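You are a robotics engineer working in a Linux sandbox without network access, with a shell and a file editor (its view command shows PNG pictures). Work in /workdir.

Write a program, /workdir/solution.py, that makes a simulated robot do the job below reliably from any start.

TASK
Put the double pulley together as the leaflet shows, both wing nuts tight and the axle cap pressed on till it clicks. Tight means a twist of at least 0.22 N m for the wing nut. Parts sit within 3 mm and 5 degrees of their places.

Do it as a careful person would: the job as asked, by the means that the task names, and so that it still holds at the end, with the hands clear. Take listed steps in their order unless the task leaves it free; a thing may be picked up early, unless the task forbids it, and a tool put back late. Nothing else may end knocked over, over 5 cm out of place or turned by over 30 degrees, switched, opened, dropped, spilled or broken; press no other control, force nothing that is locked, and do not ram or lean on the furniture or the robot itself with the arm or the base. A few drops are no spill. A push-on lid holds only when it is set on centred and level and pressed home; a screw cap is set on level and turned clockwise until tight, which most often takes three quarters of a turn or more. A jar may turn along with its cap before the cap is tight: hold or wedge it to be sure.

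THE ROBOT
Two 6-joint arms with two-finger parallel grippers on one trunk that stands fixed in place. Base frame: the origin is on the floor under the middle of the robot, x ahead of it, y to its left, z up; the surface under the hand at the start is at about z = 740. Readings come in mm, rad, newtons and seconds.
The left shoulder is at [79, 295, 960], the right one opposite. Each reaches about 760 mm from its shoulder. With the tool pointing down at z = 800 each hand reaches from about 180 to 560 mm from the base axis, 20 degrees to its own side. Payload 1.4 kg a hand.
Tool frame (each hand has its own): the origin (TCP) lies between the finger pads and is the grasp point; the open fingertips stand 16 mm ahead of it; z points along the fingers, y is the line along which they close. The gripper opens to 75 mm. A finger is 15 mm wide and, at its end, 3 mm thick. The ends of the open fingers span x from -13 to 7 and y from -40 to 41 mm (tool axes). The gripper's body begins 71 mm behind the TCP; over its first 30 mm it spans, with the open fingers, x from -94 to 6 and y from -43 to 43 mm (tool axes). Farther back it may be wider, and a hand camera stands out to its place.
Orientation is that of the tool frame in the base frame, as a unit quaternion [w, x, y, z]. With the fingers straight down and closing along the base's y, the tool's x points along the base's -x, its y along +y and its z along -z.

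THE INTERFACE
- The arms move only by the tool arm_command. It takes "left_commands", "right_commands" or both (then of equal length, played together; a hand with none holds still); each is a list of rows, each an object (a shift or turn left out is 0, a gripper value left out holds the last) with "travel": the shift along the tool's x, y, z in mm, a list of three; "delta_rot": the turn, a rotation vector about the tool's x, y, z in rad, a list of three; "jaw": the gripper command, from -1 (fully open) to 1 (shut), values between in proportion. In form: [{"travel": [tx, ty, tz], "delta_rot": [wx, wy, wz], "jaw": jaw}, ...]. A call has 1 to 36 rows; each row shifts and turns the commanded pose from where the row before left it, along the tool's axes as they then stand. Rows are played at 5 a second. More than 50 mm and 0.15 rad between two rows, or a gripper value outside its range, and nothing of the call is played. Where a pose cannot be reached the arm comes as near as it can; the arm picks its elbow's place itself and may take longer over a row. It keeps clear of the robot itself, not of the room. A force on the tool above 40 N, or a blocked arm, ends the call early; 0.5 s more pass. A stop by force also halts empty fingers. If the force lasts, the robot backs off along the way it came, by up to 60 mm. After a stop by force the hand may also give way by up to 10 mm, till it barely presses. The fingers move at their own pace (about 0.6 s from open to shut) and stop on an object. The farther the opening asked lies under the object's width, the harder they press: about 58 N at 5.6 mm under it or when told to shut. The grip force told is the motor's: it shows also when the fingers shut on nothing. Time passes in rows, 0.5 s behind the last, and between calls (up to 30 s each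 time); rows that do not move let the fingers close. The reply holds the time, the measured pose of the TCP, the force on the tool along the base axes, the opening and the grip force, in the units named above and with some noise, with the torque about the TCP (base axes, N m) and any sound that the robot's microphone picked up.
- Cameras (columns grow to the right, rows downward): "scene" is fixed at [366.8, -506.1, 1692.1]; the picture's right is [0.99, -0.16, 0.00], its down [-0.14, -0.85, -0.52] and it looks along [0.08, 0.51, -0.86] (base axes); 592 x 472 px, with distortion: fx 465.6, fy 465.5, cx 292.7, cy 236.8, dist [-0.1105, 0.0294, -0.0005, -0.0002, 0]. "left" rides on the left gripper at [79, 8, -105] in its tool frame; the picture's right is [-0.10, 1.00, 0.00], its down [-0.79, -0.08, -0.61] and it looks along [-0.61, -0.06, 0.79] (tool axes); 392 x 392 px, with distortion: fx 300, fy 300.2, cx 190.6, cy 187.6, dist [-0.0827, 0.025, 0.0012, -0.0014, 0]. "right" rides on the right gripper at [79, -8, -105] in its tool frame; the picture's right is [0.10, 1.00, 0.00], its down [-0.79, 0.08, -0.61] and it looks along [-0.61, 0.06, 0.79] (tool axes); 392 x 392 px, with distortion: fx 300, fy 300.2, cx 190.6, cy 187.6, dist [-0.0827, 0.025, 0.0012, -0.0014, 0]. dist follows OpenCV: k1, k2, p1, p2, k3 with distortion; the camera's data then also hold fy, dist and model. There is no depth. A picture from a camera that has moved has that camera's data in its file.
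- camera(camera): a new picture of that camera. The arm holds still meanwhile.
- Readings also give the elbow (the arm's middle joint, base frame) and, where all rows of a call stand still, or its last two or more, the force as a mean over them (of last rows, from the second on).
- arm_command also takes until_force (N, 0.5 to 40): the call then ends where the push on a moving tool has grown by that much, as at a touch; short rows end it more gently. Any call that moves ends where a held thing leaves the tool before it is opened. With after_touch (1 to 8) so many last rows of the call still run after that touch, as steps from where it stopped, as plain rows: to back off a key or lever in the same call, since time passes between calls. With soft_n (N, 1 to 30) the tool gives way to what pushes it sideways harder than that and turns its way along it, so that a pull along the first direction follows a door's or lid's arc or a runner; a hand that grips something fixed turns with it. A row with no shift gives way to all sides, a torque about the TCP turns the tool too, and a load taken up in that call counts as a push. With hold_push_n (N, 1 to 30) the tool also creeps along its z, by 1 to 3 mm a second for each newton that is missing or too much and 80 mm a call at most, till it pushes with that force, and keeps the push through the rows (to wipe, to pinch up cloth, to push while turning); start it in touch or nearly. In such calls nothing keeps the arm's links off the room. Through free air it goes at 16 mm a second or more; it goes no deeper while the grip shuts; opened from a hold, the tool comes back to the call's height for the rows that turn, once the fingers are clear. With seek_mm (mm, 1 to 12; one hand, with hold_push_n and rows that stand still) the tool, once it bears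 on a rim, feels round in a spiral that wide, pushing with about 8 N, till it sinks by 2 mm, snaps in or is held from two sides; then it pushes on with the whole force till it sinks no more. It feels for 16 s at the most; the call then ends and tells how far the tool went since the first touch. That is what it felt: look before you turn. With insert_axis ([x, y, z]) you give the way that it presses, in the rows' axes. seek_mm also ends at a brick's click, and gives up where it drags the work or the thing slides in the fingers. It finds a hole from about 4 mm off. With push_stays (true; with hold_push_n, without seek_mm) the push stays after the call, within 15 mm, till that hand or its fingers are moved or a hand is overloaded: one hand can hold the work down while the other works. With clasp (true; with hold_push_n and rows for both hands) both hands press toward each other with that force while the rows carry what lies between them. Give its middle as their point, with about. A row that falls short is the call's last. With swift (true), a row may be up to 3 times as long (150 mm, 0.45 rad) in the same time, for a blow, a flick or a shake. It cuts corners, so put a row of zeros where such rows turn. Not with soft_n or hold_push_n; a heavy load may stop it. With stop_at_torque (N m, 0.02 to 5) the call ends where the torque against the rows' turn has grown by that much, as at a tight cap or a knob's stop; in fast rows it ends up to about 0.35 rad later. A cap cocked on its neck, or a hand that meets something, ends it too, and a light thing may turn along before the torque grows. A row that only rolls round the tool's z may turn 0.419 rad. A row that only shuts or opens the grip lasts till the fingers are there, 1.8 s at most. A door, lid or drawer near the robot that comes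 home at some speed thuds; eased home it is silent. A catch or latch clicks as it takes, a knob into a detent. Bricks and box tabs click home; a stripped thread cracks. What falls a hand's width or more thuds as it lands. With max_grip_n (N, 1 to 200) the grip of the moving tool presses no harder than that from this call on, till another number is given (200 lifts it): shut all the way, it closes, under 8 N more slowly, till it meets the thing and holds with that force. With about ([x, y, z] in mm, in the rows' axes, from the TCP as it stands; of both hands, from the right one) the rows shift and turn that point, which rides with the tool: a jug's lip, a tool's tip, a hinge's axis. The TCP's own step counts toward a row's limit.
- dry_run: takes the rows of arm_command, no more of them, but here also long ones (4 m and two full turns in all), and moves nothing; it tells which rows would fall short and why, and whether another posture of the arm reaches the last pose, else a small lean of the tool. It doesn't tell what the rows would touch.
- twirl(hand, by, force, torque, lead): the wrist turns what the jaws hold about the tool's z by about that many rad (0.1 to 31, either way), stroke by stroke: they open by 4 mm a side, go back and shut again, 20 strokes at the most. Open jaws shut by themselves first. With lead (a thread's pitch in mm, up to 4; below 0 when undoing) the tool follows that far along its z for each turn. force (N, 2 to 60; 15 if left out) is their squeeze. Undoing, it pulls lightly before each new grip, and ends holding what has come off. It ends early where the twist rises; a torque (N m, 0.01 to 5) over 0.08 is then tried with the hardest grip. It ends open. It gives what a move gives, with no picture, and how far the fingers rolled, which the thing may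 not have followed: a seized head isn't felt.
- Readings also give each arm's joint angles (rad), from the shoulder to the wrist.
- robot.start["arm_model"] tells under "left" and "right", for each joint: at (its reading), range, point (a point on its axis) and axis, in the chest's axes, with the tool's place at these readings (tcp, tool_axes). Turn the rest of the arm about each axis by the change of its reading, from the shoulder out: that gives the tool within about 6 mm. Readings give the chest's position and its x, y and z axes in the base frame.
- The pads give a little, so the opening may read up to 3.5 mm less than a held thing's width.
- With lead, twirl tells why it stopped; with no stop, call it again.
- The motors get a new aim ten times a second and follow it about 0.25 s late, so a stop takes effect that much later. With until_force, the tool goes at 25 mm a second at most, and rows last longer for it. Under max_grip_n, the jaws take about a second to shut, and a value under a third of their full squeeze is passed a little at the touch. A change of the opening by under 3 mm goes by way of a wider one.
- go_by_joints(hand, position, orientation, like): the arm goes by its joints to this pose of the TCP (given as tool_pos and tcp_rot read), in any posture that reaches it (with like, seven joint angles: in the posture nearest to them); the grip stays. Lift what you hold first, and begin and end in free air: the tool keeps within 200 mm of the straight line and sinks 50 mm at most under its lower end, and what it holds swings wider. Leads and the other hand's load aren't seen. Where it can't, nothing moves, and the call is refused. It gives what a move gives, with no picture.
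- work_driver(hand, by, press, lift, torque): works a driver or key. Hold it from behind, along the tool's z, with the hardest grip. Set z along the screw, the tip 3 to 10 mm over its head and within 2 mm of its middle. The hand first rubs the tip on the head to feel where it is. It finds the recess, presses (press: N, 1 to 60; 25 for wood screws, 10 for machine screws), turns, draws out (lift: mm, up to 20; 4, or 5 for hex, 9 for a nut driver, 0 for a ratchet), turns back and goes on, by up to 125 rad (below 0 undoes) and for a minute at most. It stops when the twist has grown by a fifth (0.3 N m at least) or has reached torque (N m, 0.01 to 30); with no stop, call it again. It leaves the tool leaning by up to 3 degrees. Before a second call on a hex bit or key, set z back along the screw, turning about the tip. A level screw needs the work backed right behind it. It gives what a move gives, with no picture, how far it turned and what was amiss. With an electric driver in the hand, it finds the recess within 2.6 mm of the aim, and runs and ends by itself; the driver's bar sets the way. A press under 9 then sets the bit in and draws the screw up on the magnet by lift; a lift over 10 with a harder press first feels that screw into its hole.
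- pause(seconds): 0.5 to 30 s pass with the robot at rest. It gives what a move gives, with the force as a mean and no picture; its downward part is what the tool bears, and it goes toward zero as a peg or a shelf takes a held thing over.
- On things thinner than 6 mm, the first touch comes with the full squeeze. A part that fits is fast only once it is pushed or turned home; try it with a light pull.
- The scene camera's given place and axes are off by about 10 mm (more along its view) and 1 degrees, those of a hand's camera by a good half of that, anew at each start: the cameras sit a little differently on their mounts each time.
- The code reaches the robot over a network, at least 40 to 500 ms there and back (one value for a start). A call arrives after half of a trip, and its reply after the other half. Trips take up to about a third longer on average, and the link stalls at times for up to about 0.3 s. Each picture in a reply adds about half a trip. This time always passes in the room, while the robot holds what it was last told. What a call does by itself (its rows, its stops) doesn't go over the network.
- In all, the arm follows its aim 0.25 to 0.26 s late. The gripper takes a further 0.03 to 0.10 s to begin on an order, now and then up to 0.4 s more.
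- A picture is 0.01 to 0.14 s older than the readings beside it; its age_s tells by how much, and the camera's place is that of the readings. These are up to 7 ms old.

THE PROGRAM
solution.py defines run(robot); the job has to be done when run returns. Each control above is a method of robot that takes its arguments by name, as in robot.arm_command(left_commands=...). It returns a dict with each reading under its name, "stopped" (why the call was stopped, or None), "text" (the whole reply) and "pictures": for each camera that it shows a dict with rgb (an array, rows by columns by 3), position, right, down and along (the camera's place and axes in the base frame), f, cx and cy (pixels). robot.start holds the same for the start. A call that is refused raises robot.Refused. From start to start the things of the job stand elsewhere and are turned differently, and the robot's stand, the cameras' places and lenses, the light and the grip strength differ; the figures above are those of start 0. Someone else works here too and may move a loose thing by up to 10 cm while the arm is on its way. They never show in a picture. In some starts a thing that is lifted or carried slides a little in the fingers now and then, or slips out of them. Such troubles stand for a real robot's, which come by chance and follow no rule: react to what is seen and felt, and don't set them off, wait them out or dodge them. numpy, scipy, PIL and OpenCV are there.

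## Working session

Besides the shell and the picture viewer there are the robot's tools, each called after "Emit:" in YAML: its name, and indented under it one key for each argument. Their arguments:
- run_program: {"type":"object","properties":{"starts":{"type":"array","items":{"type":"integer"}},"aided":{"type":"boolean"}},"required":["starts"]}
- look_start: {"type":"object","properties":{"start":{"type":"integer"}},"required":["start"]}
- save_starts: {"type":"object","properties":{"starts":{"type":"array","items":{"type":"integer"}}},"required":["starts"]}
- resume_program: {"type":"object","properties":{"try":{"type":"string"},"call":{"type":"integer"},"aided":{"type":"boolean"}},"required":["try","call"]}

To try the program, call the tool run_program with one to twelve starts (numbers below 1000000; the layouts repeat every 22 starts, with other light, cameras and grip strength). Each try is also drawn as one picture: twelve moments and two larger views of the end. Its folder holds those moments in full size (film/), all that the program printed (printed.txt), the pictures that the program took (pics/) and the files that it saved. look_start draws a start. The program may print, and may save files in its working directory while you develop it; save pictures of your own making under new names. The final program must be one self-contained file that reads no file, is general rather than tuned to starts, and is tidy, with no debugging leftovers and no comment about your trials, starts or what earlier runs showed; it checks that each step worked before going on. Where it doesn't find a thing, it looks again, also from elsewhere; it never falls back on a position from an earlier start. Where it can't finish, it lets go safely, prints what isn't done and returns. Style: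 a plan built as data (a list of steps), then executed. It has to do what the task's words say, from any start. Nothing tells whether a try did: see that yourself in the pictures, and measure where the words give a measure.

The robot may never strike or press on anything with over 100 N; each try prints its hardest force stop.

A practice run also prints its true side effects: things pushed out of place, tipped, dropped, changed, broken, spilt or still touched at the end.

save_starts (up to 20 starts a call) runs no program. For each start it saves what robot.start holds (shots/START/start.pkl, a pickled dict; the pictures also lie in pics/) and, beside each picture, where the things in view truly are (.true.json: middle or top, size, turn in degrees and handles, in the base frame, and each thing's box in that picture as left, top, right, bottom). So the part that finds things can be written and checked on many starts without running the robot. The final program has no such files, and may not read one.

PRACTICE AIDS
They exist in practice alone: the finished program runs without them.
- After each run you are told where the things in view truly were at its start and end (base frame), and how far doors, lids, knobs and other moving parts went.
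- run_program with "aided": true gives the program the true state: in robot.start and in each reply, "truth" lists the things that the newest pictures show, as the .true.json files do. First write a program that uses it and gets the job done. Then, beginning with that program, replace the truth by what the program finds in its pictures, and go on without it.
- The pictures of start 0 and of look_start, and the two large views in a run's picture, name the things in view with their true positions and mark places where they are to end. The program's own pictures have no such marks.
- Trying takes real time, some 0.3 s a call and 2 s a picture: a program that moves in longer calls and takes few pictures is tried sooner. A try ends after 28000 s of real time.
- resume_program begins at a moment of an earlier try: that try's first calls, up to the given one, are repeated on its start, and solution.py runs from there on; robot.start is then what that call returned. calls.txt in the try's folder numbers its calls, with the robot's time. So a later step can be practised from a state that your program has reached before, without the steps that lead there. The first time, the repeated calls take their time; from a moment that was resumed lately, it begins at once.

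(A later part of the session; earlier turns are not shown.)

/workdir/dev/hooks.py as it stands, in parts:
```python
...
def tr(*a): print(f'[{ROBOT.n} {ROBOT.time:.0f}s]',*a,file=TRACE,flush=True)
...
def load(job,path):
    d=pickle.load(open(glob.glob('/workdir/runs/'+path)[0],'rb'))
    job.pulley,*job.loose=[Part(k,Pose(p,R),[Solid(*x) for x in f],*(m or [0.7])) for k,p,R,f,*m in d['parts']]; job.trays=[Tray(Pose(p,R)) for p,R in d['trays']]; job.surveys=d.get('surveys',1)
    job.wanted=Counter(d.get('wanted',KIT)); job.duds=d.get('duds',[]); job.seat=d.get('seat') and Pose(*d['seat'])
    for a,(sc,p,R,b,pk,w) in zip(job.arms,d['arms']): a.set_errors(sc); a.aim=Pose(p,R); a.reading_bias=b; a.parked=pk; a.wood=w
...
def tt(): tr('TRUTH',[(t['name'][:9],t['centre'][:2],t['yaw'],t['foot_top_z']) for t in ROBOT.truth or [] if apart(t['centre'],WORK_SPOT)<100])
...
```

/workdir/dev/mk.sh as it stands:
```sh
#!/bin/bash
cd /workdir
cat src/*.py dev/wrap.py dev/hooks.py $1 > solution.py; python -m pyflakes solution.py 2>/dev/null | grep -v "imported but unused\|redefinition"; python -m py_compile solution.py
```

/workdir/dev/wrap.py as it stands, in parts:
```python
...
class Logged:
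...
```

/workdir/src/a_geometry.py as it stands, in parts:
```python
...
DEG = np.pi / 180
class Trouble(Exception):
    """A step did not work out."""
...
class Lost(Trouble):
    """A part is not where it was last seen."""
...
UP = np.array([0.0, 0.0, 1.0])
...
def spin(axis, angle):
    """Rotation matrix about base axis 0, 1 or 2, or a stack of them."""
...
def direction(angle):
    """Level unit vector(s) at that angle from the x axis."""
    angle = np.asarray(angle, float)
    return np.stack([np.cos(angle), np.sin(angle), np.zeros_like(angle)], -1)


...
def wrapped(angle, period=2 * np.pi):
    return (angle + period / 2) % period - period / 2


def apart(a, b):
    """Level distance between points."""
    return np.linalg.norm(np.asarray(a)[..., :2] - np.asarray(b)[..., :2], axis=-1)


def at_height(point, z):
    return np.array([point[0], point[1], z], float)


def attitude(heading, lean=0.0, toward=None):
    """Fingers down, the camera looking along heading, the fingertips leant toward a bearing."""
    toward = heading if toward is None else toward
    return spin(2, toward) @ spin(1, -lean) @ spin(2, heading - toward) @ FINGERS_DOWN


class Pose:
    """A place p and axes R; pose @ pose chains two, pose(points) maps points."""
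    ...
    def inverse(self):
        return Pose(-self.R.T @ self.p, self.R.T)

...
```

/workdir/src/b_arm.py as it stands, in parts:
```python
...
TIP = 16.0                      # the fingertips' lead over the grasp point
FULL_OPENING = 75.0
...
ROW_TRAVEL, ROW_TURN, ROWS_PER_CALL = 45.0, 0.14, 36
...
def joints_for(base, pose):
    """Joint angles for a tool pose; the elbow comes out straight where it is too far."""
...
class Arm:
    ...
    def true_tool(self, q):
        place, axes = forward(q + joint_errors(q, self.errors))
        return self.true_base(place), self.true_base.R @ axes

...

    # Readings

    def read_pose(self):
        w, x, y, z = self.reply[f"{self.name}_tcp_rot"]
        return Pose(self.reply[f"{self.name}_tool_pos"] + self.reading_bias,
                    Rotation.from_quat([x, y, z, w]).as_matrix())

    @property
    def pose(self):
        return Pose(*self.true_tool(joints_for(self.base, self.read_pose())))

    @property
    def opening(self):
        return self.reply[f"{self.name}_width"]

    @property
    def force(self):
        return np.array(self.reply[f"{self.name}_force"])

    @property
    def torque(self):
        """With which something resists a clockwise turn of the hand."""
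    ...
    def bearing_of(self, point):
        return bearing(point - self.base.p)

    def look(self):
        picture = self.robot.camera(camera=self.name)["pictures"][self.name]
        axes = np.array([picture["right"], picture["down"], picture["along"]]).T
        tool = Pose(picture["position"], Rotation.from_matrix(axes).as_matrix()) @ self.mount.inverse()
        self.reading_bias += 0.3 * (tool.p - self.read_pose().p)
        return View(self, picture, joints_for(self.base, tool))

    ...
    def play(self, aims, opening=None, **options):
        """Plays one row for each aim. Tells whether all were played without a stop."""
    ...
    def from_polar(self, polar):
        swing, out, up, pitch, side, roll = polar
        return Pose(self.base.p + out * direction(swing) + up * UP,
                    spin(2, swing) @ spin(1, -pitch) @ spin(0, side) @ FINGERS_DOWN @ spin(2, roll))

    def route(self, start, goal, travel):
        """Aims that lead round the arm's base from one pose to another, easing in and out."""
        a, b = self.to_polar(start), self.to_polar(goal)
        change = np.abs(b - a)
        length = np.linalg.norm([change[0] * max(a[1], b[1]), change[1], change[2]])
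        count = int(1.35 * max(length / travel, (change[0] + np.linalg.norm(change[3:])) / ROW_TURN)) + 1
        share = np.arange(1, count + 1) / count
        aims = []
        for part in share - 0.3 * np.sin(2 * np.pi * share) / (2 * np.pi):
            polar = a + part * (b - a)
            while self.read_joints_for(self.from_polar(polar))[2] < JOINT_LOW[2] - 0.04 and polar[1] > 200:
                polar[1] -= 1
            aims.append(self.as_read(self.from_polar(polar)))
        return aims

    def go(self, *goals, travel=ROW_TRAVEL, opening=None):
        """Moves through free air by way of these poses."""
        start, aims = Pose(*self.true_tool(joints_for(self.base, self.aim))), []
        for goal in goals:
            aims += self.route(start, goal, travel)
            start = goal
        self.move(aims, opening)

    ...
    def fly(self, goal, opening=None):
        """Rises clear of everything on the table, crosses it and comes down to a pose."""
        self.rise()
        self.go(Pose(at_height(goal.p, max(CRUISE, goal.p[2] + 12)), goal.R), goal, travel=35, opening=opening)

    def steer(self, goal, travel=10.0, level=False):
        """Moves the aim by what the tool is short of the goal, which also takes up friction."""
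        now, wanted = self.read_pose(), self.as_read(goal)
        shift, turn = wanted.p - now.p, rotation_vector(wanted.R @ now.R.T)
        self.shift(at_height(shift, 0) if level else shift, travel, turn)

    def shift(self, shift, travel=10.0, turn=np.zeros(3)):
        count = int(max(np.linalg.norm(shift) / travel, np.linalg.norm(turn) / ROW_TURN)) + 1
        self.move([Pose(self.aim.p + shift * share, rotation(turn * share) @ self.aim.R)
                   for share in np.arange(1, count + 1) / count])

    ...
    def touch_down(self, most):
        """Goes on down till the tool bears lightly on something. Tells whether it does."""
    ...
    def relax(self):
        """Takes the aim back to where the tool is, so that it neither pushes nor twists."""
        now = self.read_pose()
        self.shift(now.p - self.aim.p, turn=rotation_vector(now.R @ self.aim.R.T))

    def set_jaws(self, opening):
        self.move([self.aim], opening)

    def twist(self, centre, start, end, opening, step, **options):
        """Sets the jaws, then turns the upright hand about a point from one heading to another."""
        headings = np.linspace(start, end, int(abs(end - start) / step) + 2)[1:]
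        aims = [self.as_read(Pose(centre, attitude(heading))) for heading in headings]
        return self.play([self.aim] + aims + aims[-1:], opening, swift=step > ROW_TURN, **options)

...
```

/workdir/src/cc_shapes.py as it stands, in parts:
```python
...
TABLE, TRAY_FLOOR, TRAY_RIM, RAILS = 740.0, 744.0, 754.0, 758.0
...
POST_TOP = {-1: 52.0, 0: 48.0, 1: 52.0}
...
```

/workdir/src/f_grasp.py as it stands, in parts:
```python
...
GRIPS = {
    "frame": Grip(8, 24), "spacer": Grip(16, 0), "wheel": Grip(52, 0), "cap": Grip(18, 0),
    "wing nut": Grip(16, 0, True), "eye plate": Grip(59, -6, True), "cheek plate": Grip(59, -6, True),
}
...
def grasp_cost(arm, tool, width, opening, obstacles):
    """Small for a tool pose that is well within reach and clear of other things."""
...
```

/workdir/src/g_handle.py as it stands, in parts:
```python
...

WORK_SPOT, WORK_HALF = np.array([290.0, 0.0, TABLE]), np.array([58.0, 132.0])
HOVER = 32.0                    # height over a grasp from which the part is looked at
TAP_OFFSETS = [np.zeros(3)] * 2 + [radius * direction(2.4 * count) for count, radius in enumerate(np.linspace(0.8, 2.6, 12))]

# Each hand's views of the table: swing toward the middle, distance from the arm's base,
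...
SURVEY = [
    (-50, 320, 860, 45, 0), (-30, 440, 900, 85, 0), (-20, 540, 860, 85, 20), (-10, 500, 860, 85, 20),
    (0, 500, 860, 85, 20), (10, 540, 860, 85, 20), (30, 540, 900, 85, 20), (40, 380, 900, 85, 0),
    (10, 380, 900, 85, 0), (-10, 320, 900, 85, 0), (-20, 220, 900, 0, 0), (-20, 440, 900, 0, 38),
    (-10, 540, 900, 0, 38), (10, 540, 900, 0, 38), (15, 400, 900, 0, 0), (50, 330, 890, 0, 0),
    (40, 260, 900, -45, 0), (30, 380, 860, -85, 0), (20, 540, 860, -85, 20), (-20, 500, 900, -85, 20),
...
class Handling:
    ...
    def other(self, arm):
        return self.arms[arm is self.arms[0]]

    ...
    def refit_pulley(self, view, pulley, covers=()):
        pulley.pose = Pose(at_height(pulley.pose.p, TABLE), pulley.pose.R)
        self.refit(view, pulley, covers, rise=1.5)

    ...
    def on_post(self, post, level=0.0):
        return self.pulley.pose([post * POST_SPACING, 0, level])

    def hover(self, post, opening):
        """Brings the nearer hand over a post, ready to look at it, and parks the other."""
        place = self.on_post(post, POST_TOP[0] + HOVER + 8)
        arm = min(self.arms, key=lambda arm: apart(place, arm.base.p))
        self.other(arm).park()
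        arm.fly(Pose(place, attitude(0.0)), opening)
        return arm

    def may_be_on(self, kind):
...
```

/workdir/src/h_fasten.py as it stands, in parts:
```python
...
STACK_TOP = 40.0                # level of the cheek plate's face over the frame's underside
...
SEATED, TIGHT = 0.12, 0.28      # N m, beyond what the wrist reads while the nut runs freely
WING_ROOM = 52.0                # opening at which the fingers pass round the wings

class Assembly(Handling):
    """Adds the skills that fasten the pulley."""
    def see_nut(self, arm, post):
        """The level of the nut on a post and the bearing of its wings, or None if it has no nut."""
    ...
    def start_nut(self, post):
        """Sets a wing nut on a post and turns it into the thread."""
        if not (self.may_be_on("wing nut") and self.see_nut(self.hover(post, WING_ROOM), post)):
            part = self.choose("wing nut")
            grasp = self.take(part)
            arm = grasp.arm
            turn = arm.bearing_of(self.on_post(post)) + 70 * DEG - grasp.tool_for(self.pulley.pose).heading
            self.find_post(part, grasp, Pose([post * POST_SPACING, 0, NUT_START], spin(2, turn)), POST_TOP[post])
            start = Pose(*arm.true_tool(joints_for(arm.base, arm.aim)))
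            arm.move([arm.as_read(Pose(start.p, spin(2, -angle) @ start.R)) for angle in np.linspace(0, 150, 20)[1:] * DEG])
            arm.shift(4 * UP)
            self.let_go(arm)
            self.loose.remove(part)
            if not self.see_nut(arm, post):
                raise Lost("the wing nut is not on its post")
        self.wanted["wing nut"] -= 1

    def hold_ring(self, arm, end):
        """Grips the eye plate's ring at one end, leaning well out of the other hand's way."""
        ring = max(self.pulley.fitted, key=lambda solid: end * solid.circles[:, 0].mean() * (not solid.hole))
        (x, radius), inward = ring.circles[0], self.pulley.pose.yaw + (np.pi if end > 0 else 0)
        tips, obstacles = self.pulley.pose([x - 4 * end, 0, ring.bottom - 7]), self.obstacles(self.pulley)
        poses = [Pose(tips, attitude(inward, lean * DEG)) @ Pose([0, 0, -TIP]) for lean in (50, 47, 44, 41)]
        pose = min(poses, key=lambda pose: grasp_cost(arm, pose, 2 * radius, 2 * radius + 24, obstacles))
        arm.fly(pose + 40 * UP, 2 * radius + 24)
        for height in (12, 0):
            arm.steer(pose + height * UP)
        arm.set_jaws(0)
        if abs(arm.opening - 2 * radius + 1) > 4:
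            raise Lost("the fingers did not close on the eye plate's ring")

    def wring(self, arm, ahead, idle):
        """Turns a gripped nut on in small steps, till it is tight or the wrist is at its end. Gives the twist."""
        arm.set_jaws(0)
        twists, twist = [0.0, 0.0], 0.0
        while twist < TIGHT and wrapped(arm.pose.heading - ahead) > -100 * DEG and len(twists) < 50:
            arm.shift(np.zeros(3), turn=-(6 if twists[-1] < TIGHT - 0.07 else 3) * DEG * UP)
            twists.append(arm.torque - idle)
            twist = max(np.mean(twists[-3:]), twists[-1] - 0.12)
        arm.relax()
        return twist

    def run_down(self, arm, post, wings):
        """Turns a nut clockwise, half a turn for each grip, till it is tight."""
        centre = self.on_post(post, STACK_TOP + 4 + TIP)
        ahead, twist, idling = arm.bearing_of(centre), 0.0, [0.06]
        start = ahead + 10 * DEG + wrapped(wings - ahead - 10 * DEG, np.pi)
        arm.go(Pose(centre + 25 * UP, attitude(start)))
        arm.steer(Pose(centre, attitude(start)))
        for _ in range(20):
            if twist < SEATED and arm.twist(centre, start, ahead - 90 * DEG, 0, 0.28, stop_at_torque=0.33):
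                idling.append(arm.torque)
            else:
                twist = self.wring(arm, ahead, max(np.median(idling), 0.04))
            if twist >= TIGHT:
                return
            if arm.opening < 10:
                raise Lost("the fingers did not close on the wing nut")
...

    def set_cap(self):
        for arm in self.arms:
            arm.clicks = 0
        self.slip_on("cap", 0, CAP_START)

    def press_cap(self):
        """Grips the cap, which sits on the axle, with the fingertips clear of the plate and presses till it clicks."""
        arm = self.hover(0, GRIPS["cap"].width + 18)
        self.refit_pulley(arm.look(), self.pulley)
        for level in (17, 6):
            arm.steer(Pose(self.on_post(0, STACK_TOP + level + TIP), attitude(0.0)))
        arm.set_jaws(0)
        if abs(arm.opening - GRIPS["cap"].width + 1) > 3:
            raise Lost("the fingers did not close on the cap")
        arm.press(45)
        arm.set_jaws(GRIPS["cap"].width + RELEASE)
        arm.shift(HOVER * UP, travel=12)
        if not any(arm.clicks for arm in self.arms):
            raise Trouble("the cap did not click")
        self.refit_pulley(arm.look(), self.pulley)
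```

```bash
cd /workdir; for s in 15 18 0 34; do echo "== $s"; grep -E "(fly|survey) [0-9]+ \[ ?2[3-6][0-9]\.[0-9]* +-?(48|49|50)[0-9]|stopped|reach|measured" runs/019_start$s/trace.txt | grep -v PRINT | sed -E 's/ +/ /g; s/ [0-9]+s\]/]/; s/\[ ?[0-9.]+ +-?[0-9.]+ +[0-9.]+ ?\] h\S+//; s/F \[.*w [0-9.]+//' | cut -c1-150 | awk '{printf "%s ;", $0} END{print ""}' | fold -w 250 | head -14; done
```

```text
== 15
[1] r fly 18  lag [0.72 0.15 1.92]   ;[46] l fly 19  lag [-1.51 -1.08 0.44]   ;[99] r fly 19  lag [0. 0. 0.] : the arm would meet the robot's body; short by 10.0 mm and 0.0 rad)"] ;[100] r steer 4  lag [0. 0. 0.] : the arm would meet the robot's body
; short by 9.0 mm and 0.017 rad)"] ;[190] r fly 27  lag [-1.18 2.92 4.59]   ;[215] l fly 28  lag [-1.35 -0.36 2.33]   ;[269] r fly 32  lag [-0.09 2.65 4.4 ]   ;[314] l fly 20  lag [-1.32 -2.19 0.68]   ;[359] r fly 20  lag [-0.59 2.09 4.56]   ;[363] l
 fly 27  lag [-1.7 -0.41 2.74]   ;[416] r fly 28  lag [-1. 2.82 5.31]   ;[452] l fly 28  lag [-1.3 -0.42 4.32]   ;[561] r fly 32  lag [0.27 2.62 6.33]   ;[595] l twist 14  lag [0. 0. 0.]  (left hand): the torque grew by the amount asked; the commande
d pose is now the measured one  ;[614] r fly 27  lag [0.37 2.62 5.83]   ;[615] l fly 24  lag [-4.18 -1.1 1.46]   ;[646] r fly 33  lag [-0.16 0.45 6.25]   ;[691] l fly 18  lag [-3.77 -0.7 1.79]   ;[754] r fly 33  lag [-0.06 0.32 5.81]   ;[799] l fly 2
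0  lag [-4.58 -0.33 2.9 ]   ;[855] r twist 14  lag [0. 0. 0.]  (right hand): the held thing left the tool; the commanded pose is now the measured one  ;[858] l rise 6  lag [0. 0. 0.] : the arm would meet the other arm; short by 8.0 mm and 0.0 rad)'] 
;[862] r fly 24  lag [-0.13 0.2 -0.18]   ;[907] l fly 19  lag [-0.02 -1.51 3.48]   ;[961] r twist 11  lag [0. 0. 0.]  (right hand): the torque grew by the amount asked; the commanded pose is now the measured on  ;[988] l fly 29  lag [-1.32 -0.41 4.88
]   ;[1028] r fly 28  lag [ 5.93 0.13 -0.16]   ;
== 18
[1] r fly 22  lag [0.22 1.35 0.52]   ;[46] l fly 19  lag [ 0.38 -0.7 1.49]   ;[91] r fly 19  lag [-0.48 2.32 2.44]   ;[110] l fly 28  lag [-0.97 -0.48 1.72]   ;[245] r fly 28  lag [-2.29 2.76 0.08]   ;[272] l fly 28  lag [-0.73 -1.19 1.26]   ;[344] r
 fly 32  lag [-1.71 5.38 0.04]   ;[389] l fly 20  lag [-0.38 -0.24 0.62]   ;[434] r fly 20  lag [-0.99 2.43 0.38]   ;[438] l fly 26  lag [-0.83 -1.11 0.64]   ;[528] r fly 28  lag [-0.49 2.35 1.49]   ;[629] l fly 31  lag [1.05 0.85 1.92]   ;[656] r fl
y 34  lag [-2.3 0.68 3.45]   ;[666] l twist 14  lag [0. 0. 0.]  (left hand): the torque grew by the amount asked; the commanded pose is now the measured one  ;[683] l twist 14  lag [0. 0. 0.]  (left hand): the torque grew by the amount asked; the com
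manded pose is now the measured one  ;[696] l twist 14  lag [0. 0. 0.]  (left hand): the torque grew by the amount asked; the commanded pose is now the measured one  ;[710] r fly 26  lag [-9.9 -0.52 6.95]   ;[711] l fly 26  lag [-5.01 -3.06 -4.98]   
;[720] r steer 4  lag [0. 0. 0.] : the arm would meet the robot's body; short by 7.0 mm and 0.017 rad)"] ;[721] r twist 14  lag [0. 0. 0.] : the arm would meet the robot's body; short by 11.0 mm and 0.244 rad)"] ;[722] r twist 10  lag [0. 0. 0.] : th
e arm would meet the robot's body; short by 5.0 mm and 0.192 rad)"] ;[722] r twist 25  lag [0. 0. 0.] : the arm would meet the robot's body; short by 5.0 mm and 0.192 rad)"] ;[729] r fly 35  lag [ 0.65 -0. 0.94]   ;[774] l fly 18  lag [-6.97 -2.88 -1
.99]   ;[827] r steer 4  lag [0. 0. 0.] : the arm would meet the robot's body; short by 6.0 mm and 0.0 rad)"] ;[828] r twist 14  lag [0. 0. 0.] : the arm would meet the robot's body; short by 9.0 mm and 0.244 rad)"] ;[829] r twist 10  lag [0. 0. 0.] 
: the arm would meet the robot's body; short by 5.0 mm and 0.209 rad)"] ;[829] r twist 25  lag [0. 0. 0.] : the arm would meet the robot's body; short by 5.0 mm and 0.209 rad)"] ;[836] r fly 34  lag [-1.02 1.19 2.03]   ;[881] l fly 20  lag [-6.97 -2.
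05 -2.28]   ;[934] r steer 4  lag [0. 0. 0.] : the arm would meet the robot's body; short by 6.0 mm and 0.0 rad)"] ;[935] r twist 14  lag [0. 0. 0.] : the arm would meet the robot's body; short by 11.0 mm and 0.244 rad)"] ;[936] r twist 10  lag [0. 0
. 0.] : the arm would meet the robot's body; short by 5.0 mm and 0.192 rad)"] ;[936] r twist 25  lag [0. 0. 0.] : the arm would meet the robot's body; short by 5.0 mm and 0.192 rad)"] ;[943] r fly 34  lag [-1.31 0.43 0.92]   ;[988] l fly 19  lag [-7.
6 -2.7 -0.69]   ;[1041] r steer 4  lag [0. 0. 0.] : the arm would meet the robot's body; short by 8.0 mm and 0.0 rad)"] ;[1042] r twist 14  lag [0. 0. 0.] : the arm would meet the robot's body; short by 10.0 mm and 0.262 rad)"] ;[1043] r twist 10  la
g [0. 0. 0.] : the arm would meet the robot's body; short by 6.0 mm and 0.209 rad)"] ;[1043] r twist 25  lag [0. 0. 0.] : the arm would meet the robot's body; short by 6.0 mm and 0.209 rad)"] ;[1050] r fly 34  lag [0.42 0.76 1.41]   ;[1095] l fly 19 
 lag [-7.58 -1.38 0.28]   ;[1148] r steer 4  lag [0. 0. 0.] : the arm would meet the robot's body; short by 8.0 mm and 0.0 rad)"] ;[1149] r twist 14  lag [0. 0. 0.] : the arm would meet the robot's body; short by 11.0 mm and 0.244 rad)"] ;[1150] r tw
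ist 10  lag [0. 0. 0.] : the arm would meet the robot's body; short by 6.0 mm and 0.209 rad)"] ;[1150] r twist 25  lag [0. 0. 0.] : the arm would meet the robot's body; short by 6.0 mm and 0.209 rad)"] ;[1157] l fly 30  lag [-7.78 -0.68 0.48]   ;[115
== 0
[1] r fly 10  lag [ 0.12 -0.15 2.42]   ;[46] l fly 19  lag [-0.21 -2.22 0.81]   ;[91] r fly 18  lag [0.49 1.54 4.04]   ;[160] l fly 20  lag [ 1.77 -1.07 3.01]   ;[258] r fly 27  lag [1.1 0.57 1.33]   ;[266] l fly 35  lag [ 1.59 -1.44 1.51]   ;[281] r
 fly 37  lag [1.13 0.46 0.85]   ;[326] l fly 18  lag [ 1.42 -2.13 0.97]   ;[371] r fly 18  lag [ 1.71 -0.24 1.28]   ;[425] l fly 20  lag [ 2.54 -2.87 2.67]   ;[470] r fly 20  lag [ 3.1 2.75 -0.11]   ;[537] l fly 26  lag [ 1.97 -1.49 2.34]   ;[564] r 
fly 28  lag [5.11 1.24 0.14]   ;[608] l fly 28  lag [ 2.67 -0.78 0.23]   ;[642] r fly 30  lag [ 3.96 0.18 -0.86]   ;[687] l fly 19  lag [ 3.95 -2.43 1.92]   ;[734] r fly 19  lag [ 4.01 1.62 -1.14]   ;[779] l fly 19  lag [ 4.32 -2.34 0.56]   ;[826] r 
fly 19  lag [ 5.15 1.32 -0.7 ]   ;[871] l fly 20  lag [ 5.94 -2.83 1.04]   ;[918] r fly 20  lag [ 4.99 1.89 -1.82]   ;[963] l fly 19  lag [ 4.74 -2.76 -1.46]   ;[1010] r fly 19  lag [ 6.37 1.01 -3.11]   ;
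== 34
[1] r fly 23  lag [1.32 0.75 1.12]   ;[46] l fly 19  lag [-0.77 -1.59 1.16]   ;[91] r fly 20  lag [-0.08 2.45 2.5 ]   ;[100] l fly 17  lag [0. 0. 0.]  (left hand): the held thing left the tool; the commanded pose is now the measured one  ;[147] l fly
 20  lag [-1.56 -1.18 0.59]   ;[192] r fly 20  lag [0.19 4.38 1.62]   ;[547] l fly 18  lag [-1.95 -0.98 1.48]   ;[592] r fly 18  lag [-0.38 1.93 1.91]   ;[786] l fly 20  lag [-3.19 0.28 2.53]   ;[831] r fly 20  lag [0.27 2.56 2.13]   ;[1024] l fly 19
  lag [-2.97 2.27 1.56]   ;[1069] r fly 19  lag [0.94 1.66 1.89]   ;[1094] l fly 28  lag [-4.65 2.08 1.74]   ;[1173] r fly 26  lag [-0.15 2.98 1.99]   ;[1250] l fly 28  lag [-3.9 1.79 0.72]   ;[1322] r fly 31  lag [0.3 3.41 1.86]   ;[1356] l twist 14
  lag [0. 0. 0.]  (left hand): the torque grew by the amount asked; the commanded pose is now the measured one  ;[1374] r fly 28  lag [1. 3.71 2.36]   ;[1375] l fly 24  lag [-6.06 -2.87 2.86]   ;[1407] r twist 14  lag [0. 0. 0.]  (right hand): the to
rque grew by the amount asked; the commanded pose is now the measured on  ;[1435] l fly 28  lag [-5.26 -2.57 4.16]   ;[1467] r fly 29  lag [4.53 0.62 0.67]   ;[1482] l fly 28  lag [-6.51 -2.47 3.05]   ;
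```

```bash
cd /workdir; cp -r src tmp/src_019; python - <<'E'
import re
def sub(f,a,b):
    s=open(f).read(); assert s.count(a)==1,(f,a,s.count(a)); open(f,'w').write(s.replace(a,b))
f='src/b_arm.py'
sub(f,'''    @property
    def opening(self):''','''    @property
    def aimed(self):
        """The pose in which the tool would come to rest without friction or load."""
        return Pose(*self.true_tool(joints_for(self.base, self.aim)))

    @property
    def opening(self):''')
sub(f,'def route(self, start, goal, travel):','def route(self, start, goal, travel, turn=ROW_TURN):')
sub(f,'(change[0] + np.linalg.norm(change[3:])) / ROW_TURN)) + 1','(change[0] + np.linalg.norm(change[3:])) / turn)) + 1')
sub(f,'start, aims = Pose(*self.true_tool(joints_for(self.base, self.aim))), []','start, aims = self.aimed, []')
s=open(f).read(); i=s.index('    def twist('); 
s=s[:i]+'''    def twist(self, goal, opening, turn, **options):
        """Sets the jaws, then turns the hand briskly to a pose. Tells whether nothing stopped it."""
        aims = self.route(self.aimed, goal, ROW_TRAVEL, turn)
        return self.play([self.aim] + aims + aims[-1:], opening, swift=True, **options)

    def park(self):
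        """Takes the hand out of the way. There its aim, which drifts, is set afresh by going to it by the joints."""
        if not self.parked:
            self.fly(self.from_polar([45 * DEG * self.side, 270, -40, 0, 0, 0]), FULL_OPENING)
            self.parked = True
'''
open(f,'w').write(s)
f='src/g_handle.py'
sub(f,'np.array([290.0, 0.0, TABLE])','np.array([300.0, 0.0, TABLE])')
sub(f,'''    def hover(self, post, opening):
        """Brings the nearer hand over a post, ready to look at it, and parks the other."""
        place = self.on_post(post, POST_TOP[0] + HOVER + 8)
        arm = min(self.arms, key=lambda arm: apart(place, arm.base.p))
        self.other(arm).park()
        arm.fly(Pose(place, attitude(0.0)), opening)
        return arm
''','''    def upright(self, post, level):
        """The pose of a hand that looks straight ahead, with its fingertips at a level about a post."""
        return Pose(self.on_post(post, level + TIP), attitude(0.0))

    def hover(self, post, opening):
        """Brings the nearer hand over a post, ready to look at it, and parks the other."""
        arm = min(self.arms, key=lambda arm: apart(self.on_post(post), arm.base.p))
        self.other(arm).park()
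        arm.fly(self.upright(post, LOOK_LEVEL), opening)
        return arm
''')
sub(f,'HOVER = 32.0                    # height over a grasp from which the part is looked at\n','HOVER = 32.0                    # height over a grasp from which the part is looked at\nLOOK_LEVEL = 72.0               # of the fingertips when the hand looks at the pulley\n')
f='src/h_fasten.py'
sub(f,'start = Pose(*arm.true_tool(joints_for(arm.base, arm.aim)))','start = arm.aimed')
sub(f,'''        for level in (17, 6):
            arm.steer(Pose(self.on_post(0, STACK_TOP + level + TIP), attitude(0.0)))''','''        for level in (17, 6):
            arm.steer(self.upright(0, STACK_TOP + level))''')
s=open(f).read(); i=s.index('    def hold_ring('); j=s.index('    def set_cap(')
s=s[:i]+'''    def hold_ring(self, arm, end):
        """Nips the eye plate's ring at one end, leaning well out of the other hand's way, and straightens the pulley."""
        ring = max(self.pulley.fitted, key=lambda solid: end * solid.circles[:, 0].mean() * (not solid.hole))
        (x, radius), inward = ring.circles[0], self.pulley.pose.yaw + (np.pi if end > 0 else 0)
        tips, obstacles = self.pulley.pose([x + RING_OUT * end, 0, ring.bottom - 6]), self.obstacles(self.pulley)
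        poses = [Pose(tips, attitude(inward, lean * DEG)) @ Pose([0, 0, -TIP]) for lean in (51, 49, 47)]
        pose = min(poses, key=lambda pose: grasp_cost(arm, pose, 2 * radius, 2 * radius + 20, obstacles))
        arm.fly(pose + 40 * UP, 2 * radius + 20)
        for height in (12, 0):
            arm.steer(pose + height * UP)
        arm.set_jaws(0)
        if abs(arm.opening - 2 * radius + 2) > 4:
            raise Lost("the fingers did not close on the eye plate's ring")
        straight = Pose(at_height(WORK_SPOT, self.pulley.pose.p[2]), spin(2, np.sign(inward * 0 + self.pulley.pose.yaw) * np.pi / 2))
        arm.steer(straight @ self.pulley.pose.inverse() @ pose, travel=4)
        self.pulley.pose = straight

    def wring(self, arm, ahead, idle):
        """Turns a gripped nut on in small steps, till it is tight or the wrist is at its end. Gives the twist."""
        arm.set_jaws(0)
        twists = [0.0, 0.0]
        while np.median(twists[-3:]) < TIGHT and wrapped(arm.pose.heading - ahead) > -100 * DEG and len(twists) < 50:
            arm.shift(np.zeros(3), turn=-np.interp(twists[-1] - TIGHT, [-0.1, 0, 0.1], [6, 3, 1]) * DEG * UP)
            twists.append(arm.torque - idle)
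        arm.relax()
        return np.median(twists[-3:])

    def run_down(self, arm, post, wings):
        """Turns a nut clockwise, half a turn for each grip, till it is tight. The fingertips first feel for the plate."""
        arm.steer(self.upright(post, STACK_TOP + 7))
        if not arm.touch_down(16):
            raise Lost("the fingers do not find the cheek plate")
        height = arm.pose.p[2] + 5.5
        centre = at_height(self.on_post(post), height)
        arm.steer(Pose(centre, attitude(0.0)))
        ahead, twist, idling = arm.bearing_of(centre), 0.0, [0.06]
        start = ahead + 10 * DEG + wrapped(wings - ahead - 10 * DEG, np.pi)
        for _ in range(20):
            arm.twist(Pose(centre, attitude(start)), WING_ROOM, 0.42)
            centre[2] += 0.7 * (height - arm.pose.p[2])
            if twist < SEATED and arm.twist(Pose(centre, attitude(ahead - 90 * DEG)), 0, 0.3, stop_at_torque=0.33):
                idling.append(arm.torque)
            else:
                twist = self.wring(arm, ahead, max(np.median(idling), 0.04))
            if arm.opening < GRIPS["wing nut"].width - 4:
                raise Lost("the fingers did not close on the wing nut")
            if twist >= TIGHT:
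                return
            start = min(wrapped(arm.pose.heading - ahead), -70 * DEG) + ahead + np.pi
        raise Trouble("the wing nut does not get tight")

    def tighten(self, post):
        """Screws a wing nut down and tight while the other hand holds the pulley."""
        if self.wanted["wing nut"]:
            self.start_nut(post)
        arm = self.hover(post, WING_ROOM)
        holder = self.other(arm)
        self.refit_pulley(arm.look(), self.pulley)
        arm.shift(12 * UP)
        self.hold_ring(holder, -post)
        arm.steer(self.upright(post, LOOK_LEVEL))
        seen = self.see_nut(arm, post)
        if not seen:
            self.wanted["wing nut"], self.seat = 1, None
            raise Lost("the wing nut has come off its post")
        self.run_down(arm, post, seen[1])
        arm.set_jaws(WING_ROOM)
        arm.shift(HOVER * UP, travel=12)
        holder.relax()
        holder.set_jaws(holder.opening + 20)
        holder.shift(-25 * holder.pose.R[:, 2])
        holder.park()
        seen = self.see_nut(arm, post)
        if not seen or seen[0] > STACK_TOP + 3:
            raise Trouble("the wing nut is not down on the plate")

'''.replace("inward * 0 + ","")+s[j:]
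s=s.replace('WING_ROOM = 52.0','RING_OUT = 5.0\nWING_ROOM = 52.0')
open(f,'w').write(s)
E
cat > dev/x10.py <<'E'
def run(robot):
    global ROBOT,RING_OUT
    ROBOT=robot=Logged(robot); job=Assembly(robot); load(job,'019_start18/ck_654.pkl')
    L,R=job.arms
    # resync test
    for a in job.arms:
        a.park(); tr('lag at park',a.read_pose().p-a.aim.p)
        true=a.aim; a.shift(np.array([6,0,-8.]),turn=np.array([0,.02,0.02])); a.aim=true
        tr('lag with offset',a.read_pose().p-a.aim.p)
        q=Rotation.from_matrix(a.aim.R).as_quat(); t=robot.time
        a.reply=robot.go_by_joints(hand=a.name,position=a.aim.p.tolist(),orientation=[q[3],*q[:3]],like=list(a.reply[a.name+'_joint angles']))
        tr('after gbj',a.read_pose().p-a.aim.p,robot.time-t,a.reply['text'][:700])
        for swing,out,height,turn,lean in SURVEY[:12]:
            swing, turn = -a.side * DEG * np.array([swing, turn])
            a.go(Pose(at_height(a.base.p + out * direction(swing), height), attitude(swing + turn, lean * DEG, swing)))
        a.park()
    for post in (-1,1):
        arm=job.hover(post,WING_ROOM); holder=job.other(arm)
        for RING_OUT in (2,6,9,12):
            job.refit_pulley(arm.look(),job.pulley); tt()
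            try: job.hold_ring(holder,-post)
            except Trouble as e: tr(e)
            job.refit_pulley(arm.look(),job.pulley); tt()
            holder.shift(np.array([8.,0,0])); holder.shift(np.array([-8.,0,0]))
            holder.relax(); holder.set_jaws(holder.opening+20); holder.shift(-25*holder.pose.R[:,2])
E
dev/mk.sh dev/x10.py; ls runs/019_start18/ck_65*; head -3 runs/019_start18/calls.txt; sed -n 654,657p runs/019_start18/calls.txt | cut -c1-150
```

```text
runs/019_start18/ck_654.pkl
1 5.0 s arm_command
2 10.2 s arm_command
3 10.3 s camera
654 979.0 s camera
655 986.4 s arm_command
656 993.8 s arm_command
657 999.6 s arm_command
```

Emit:
resume_program:
  try: "019_start18"
  call: 654
  aided: true

```text
start 18: the program crashed; ended at 1212 s after 121 calls; force stops 0; side effects: none; picture: runs/020_start18/film.png
truly, at the start (base frame, mm): pulley frame middle [317.0, 7.0, 766.0], turned 54.0 degrees; pulley wheel middle [433.0, -222.0, 750.0], turned -166.0 degrees; cheek plate middle [559.0, 391.0, 760.0], turned -84.0 degrees; eye plate middle [455.0, 382.0, 760.0], turned -84.0 degrees; brass spacer middle [335.0, -268.0, 747.0], turned -29.0 degrees; brass spacer middle [611.0, -219.0, 751.0], turned -73.0 degrees; pulley wheel middle [676.0, -230.0, 746.0], turned -51.0 degrees; brass spacer middle [657.0, -22.0, 747.0], turned 42.0 degrees; brass spacer middle [685.0, -81.0, 747.0], turned -77.0 degrees; wing nut middle [389.0, 131.0, 750.0], turned 44.0 degrees; wing nut middle [411.0, -371.0, 750.0], turned -111.0 degrees; axle cap middle [571.0, -60.0, 747.0], turned 9.0 degrees; plate tray middle [510.0, 382.0, 749.0], turned -84.0 degrees; wheel tray middle [518.0, -197.0, 747.0], turned -90.0 degrees
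truly, at the end (base frame, mm): pulley frame middle [301.0, -13.0, 766.0], turned 85.0 degrees; pulley wheel middle [301.0, -13.0, 750.0], turned -110.0 degrees; cheek plate middle [301.0, -13.0, 778.0], turned 85.0 degrees; eye plate middle [302.0, -6.0, 760.0], turned -94.0 degrees; pulley wheel middle [301.0, -13.0, 768.0], turned -64.0 degrees; brass spacer middle [297.0, -62.0, 769.0], turned 57.0 degrees; wing nut middle [305.0, 37.0, 797.0], turned -117.0 degrees; wing nut middle [297.0, -63.0, 797.0], turned 158.0 degrees; axle cap middle [571.0, -60.0, 747.0], turned 9.0 degrees; wheel tray middle [517.0, -197.0, 747.0], turned -90.0 degrees; plate tray middle [510.0, 382.0, 749.0], turned -84.0 degrees
Traceback (most recent call last):
  File "solution.py", line 1774, in run
    holder.shift(np.array([8.,0,0])); holder.shift(np.array([-8.,0,0]))
                                      ~~~~~~~~~~~~^^^^^^^^^^^^^^^^^^^^^
  File "solution.py", line 379, in shift
    self.move([Pose(self.aim.p + shift * share, rotation(turn * share) @ self.aim.R)
    ~~~~~~~~~^^^^^^^^^^^^^^^^^^^^^^^^^^^^^^^^^^^^^^^^^^^^^^^^^^^^^^^^^^^^^^^^^^^^^^^
  File "solution.py", line 326, in move
    if not self.play(aims + aims[-1:], opening):
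           ~~~~~~~~~^^^^^^^^^^^^^^^^^^^^^^^^^^^
  File "solution.py", line 1708, in _p
    try: return _play(a,aims,opening,**o)
                ~~~~~^^^^^^^^^^^^^^^^^^^^
  File "solution.py", line 319, in play
    raise Slipped(f"it slipped out of the {self.name} hand")
<run_path>.Slipped: it slipped out of the left hand
```

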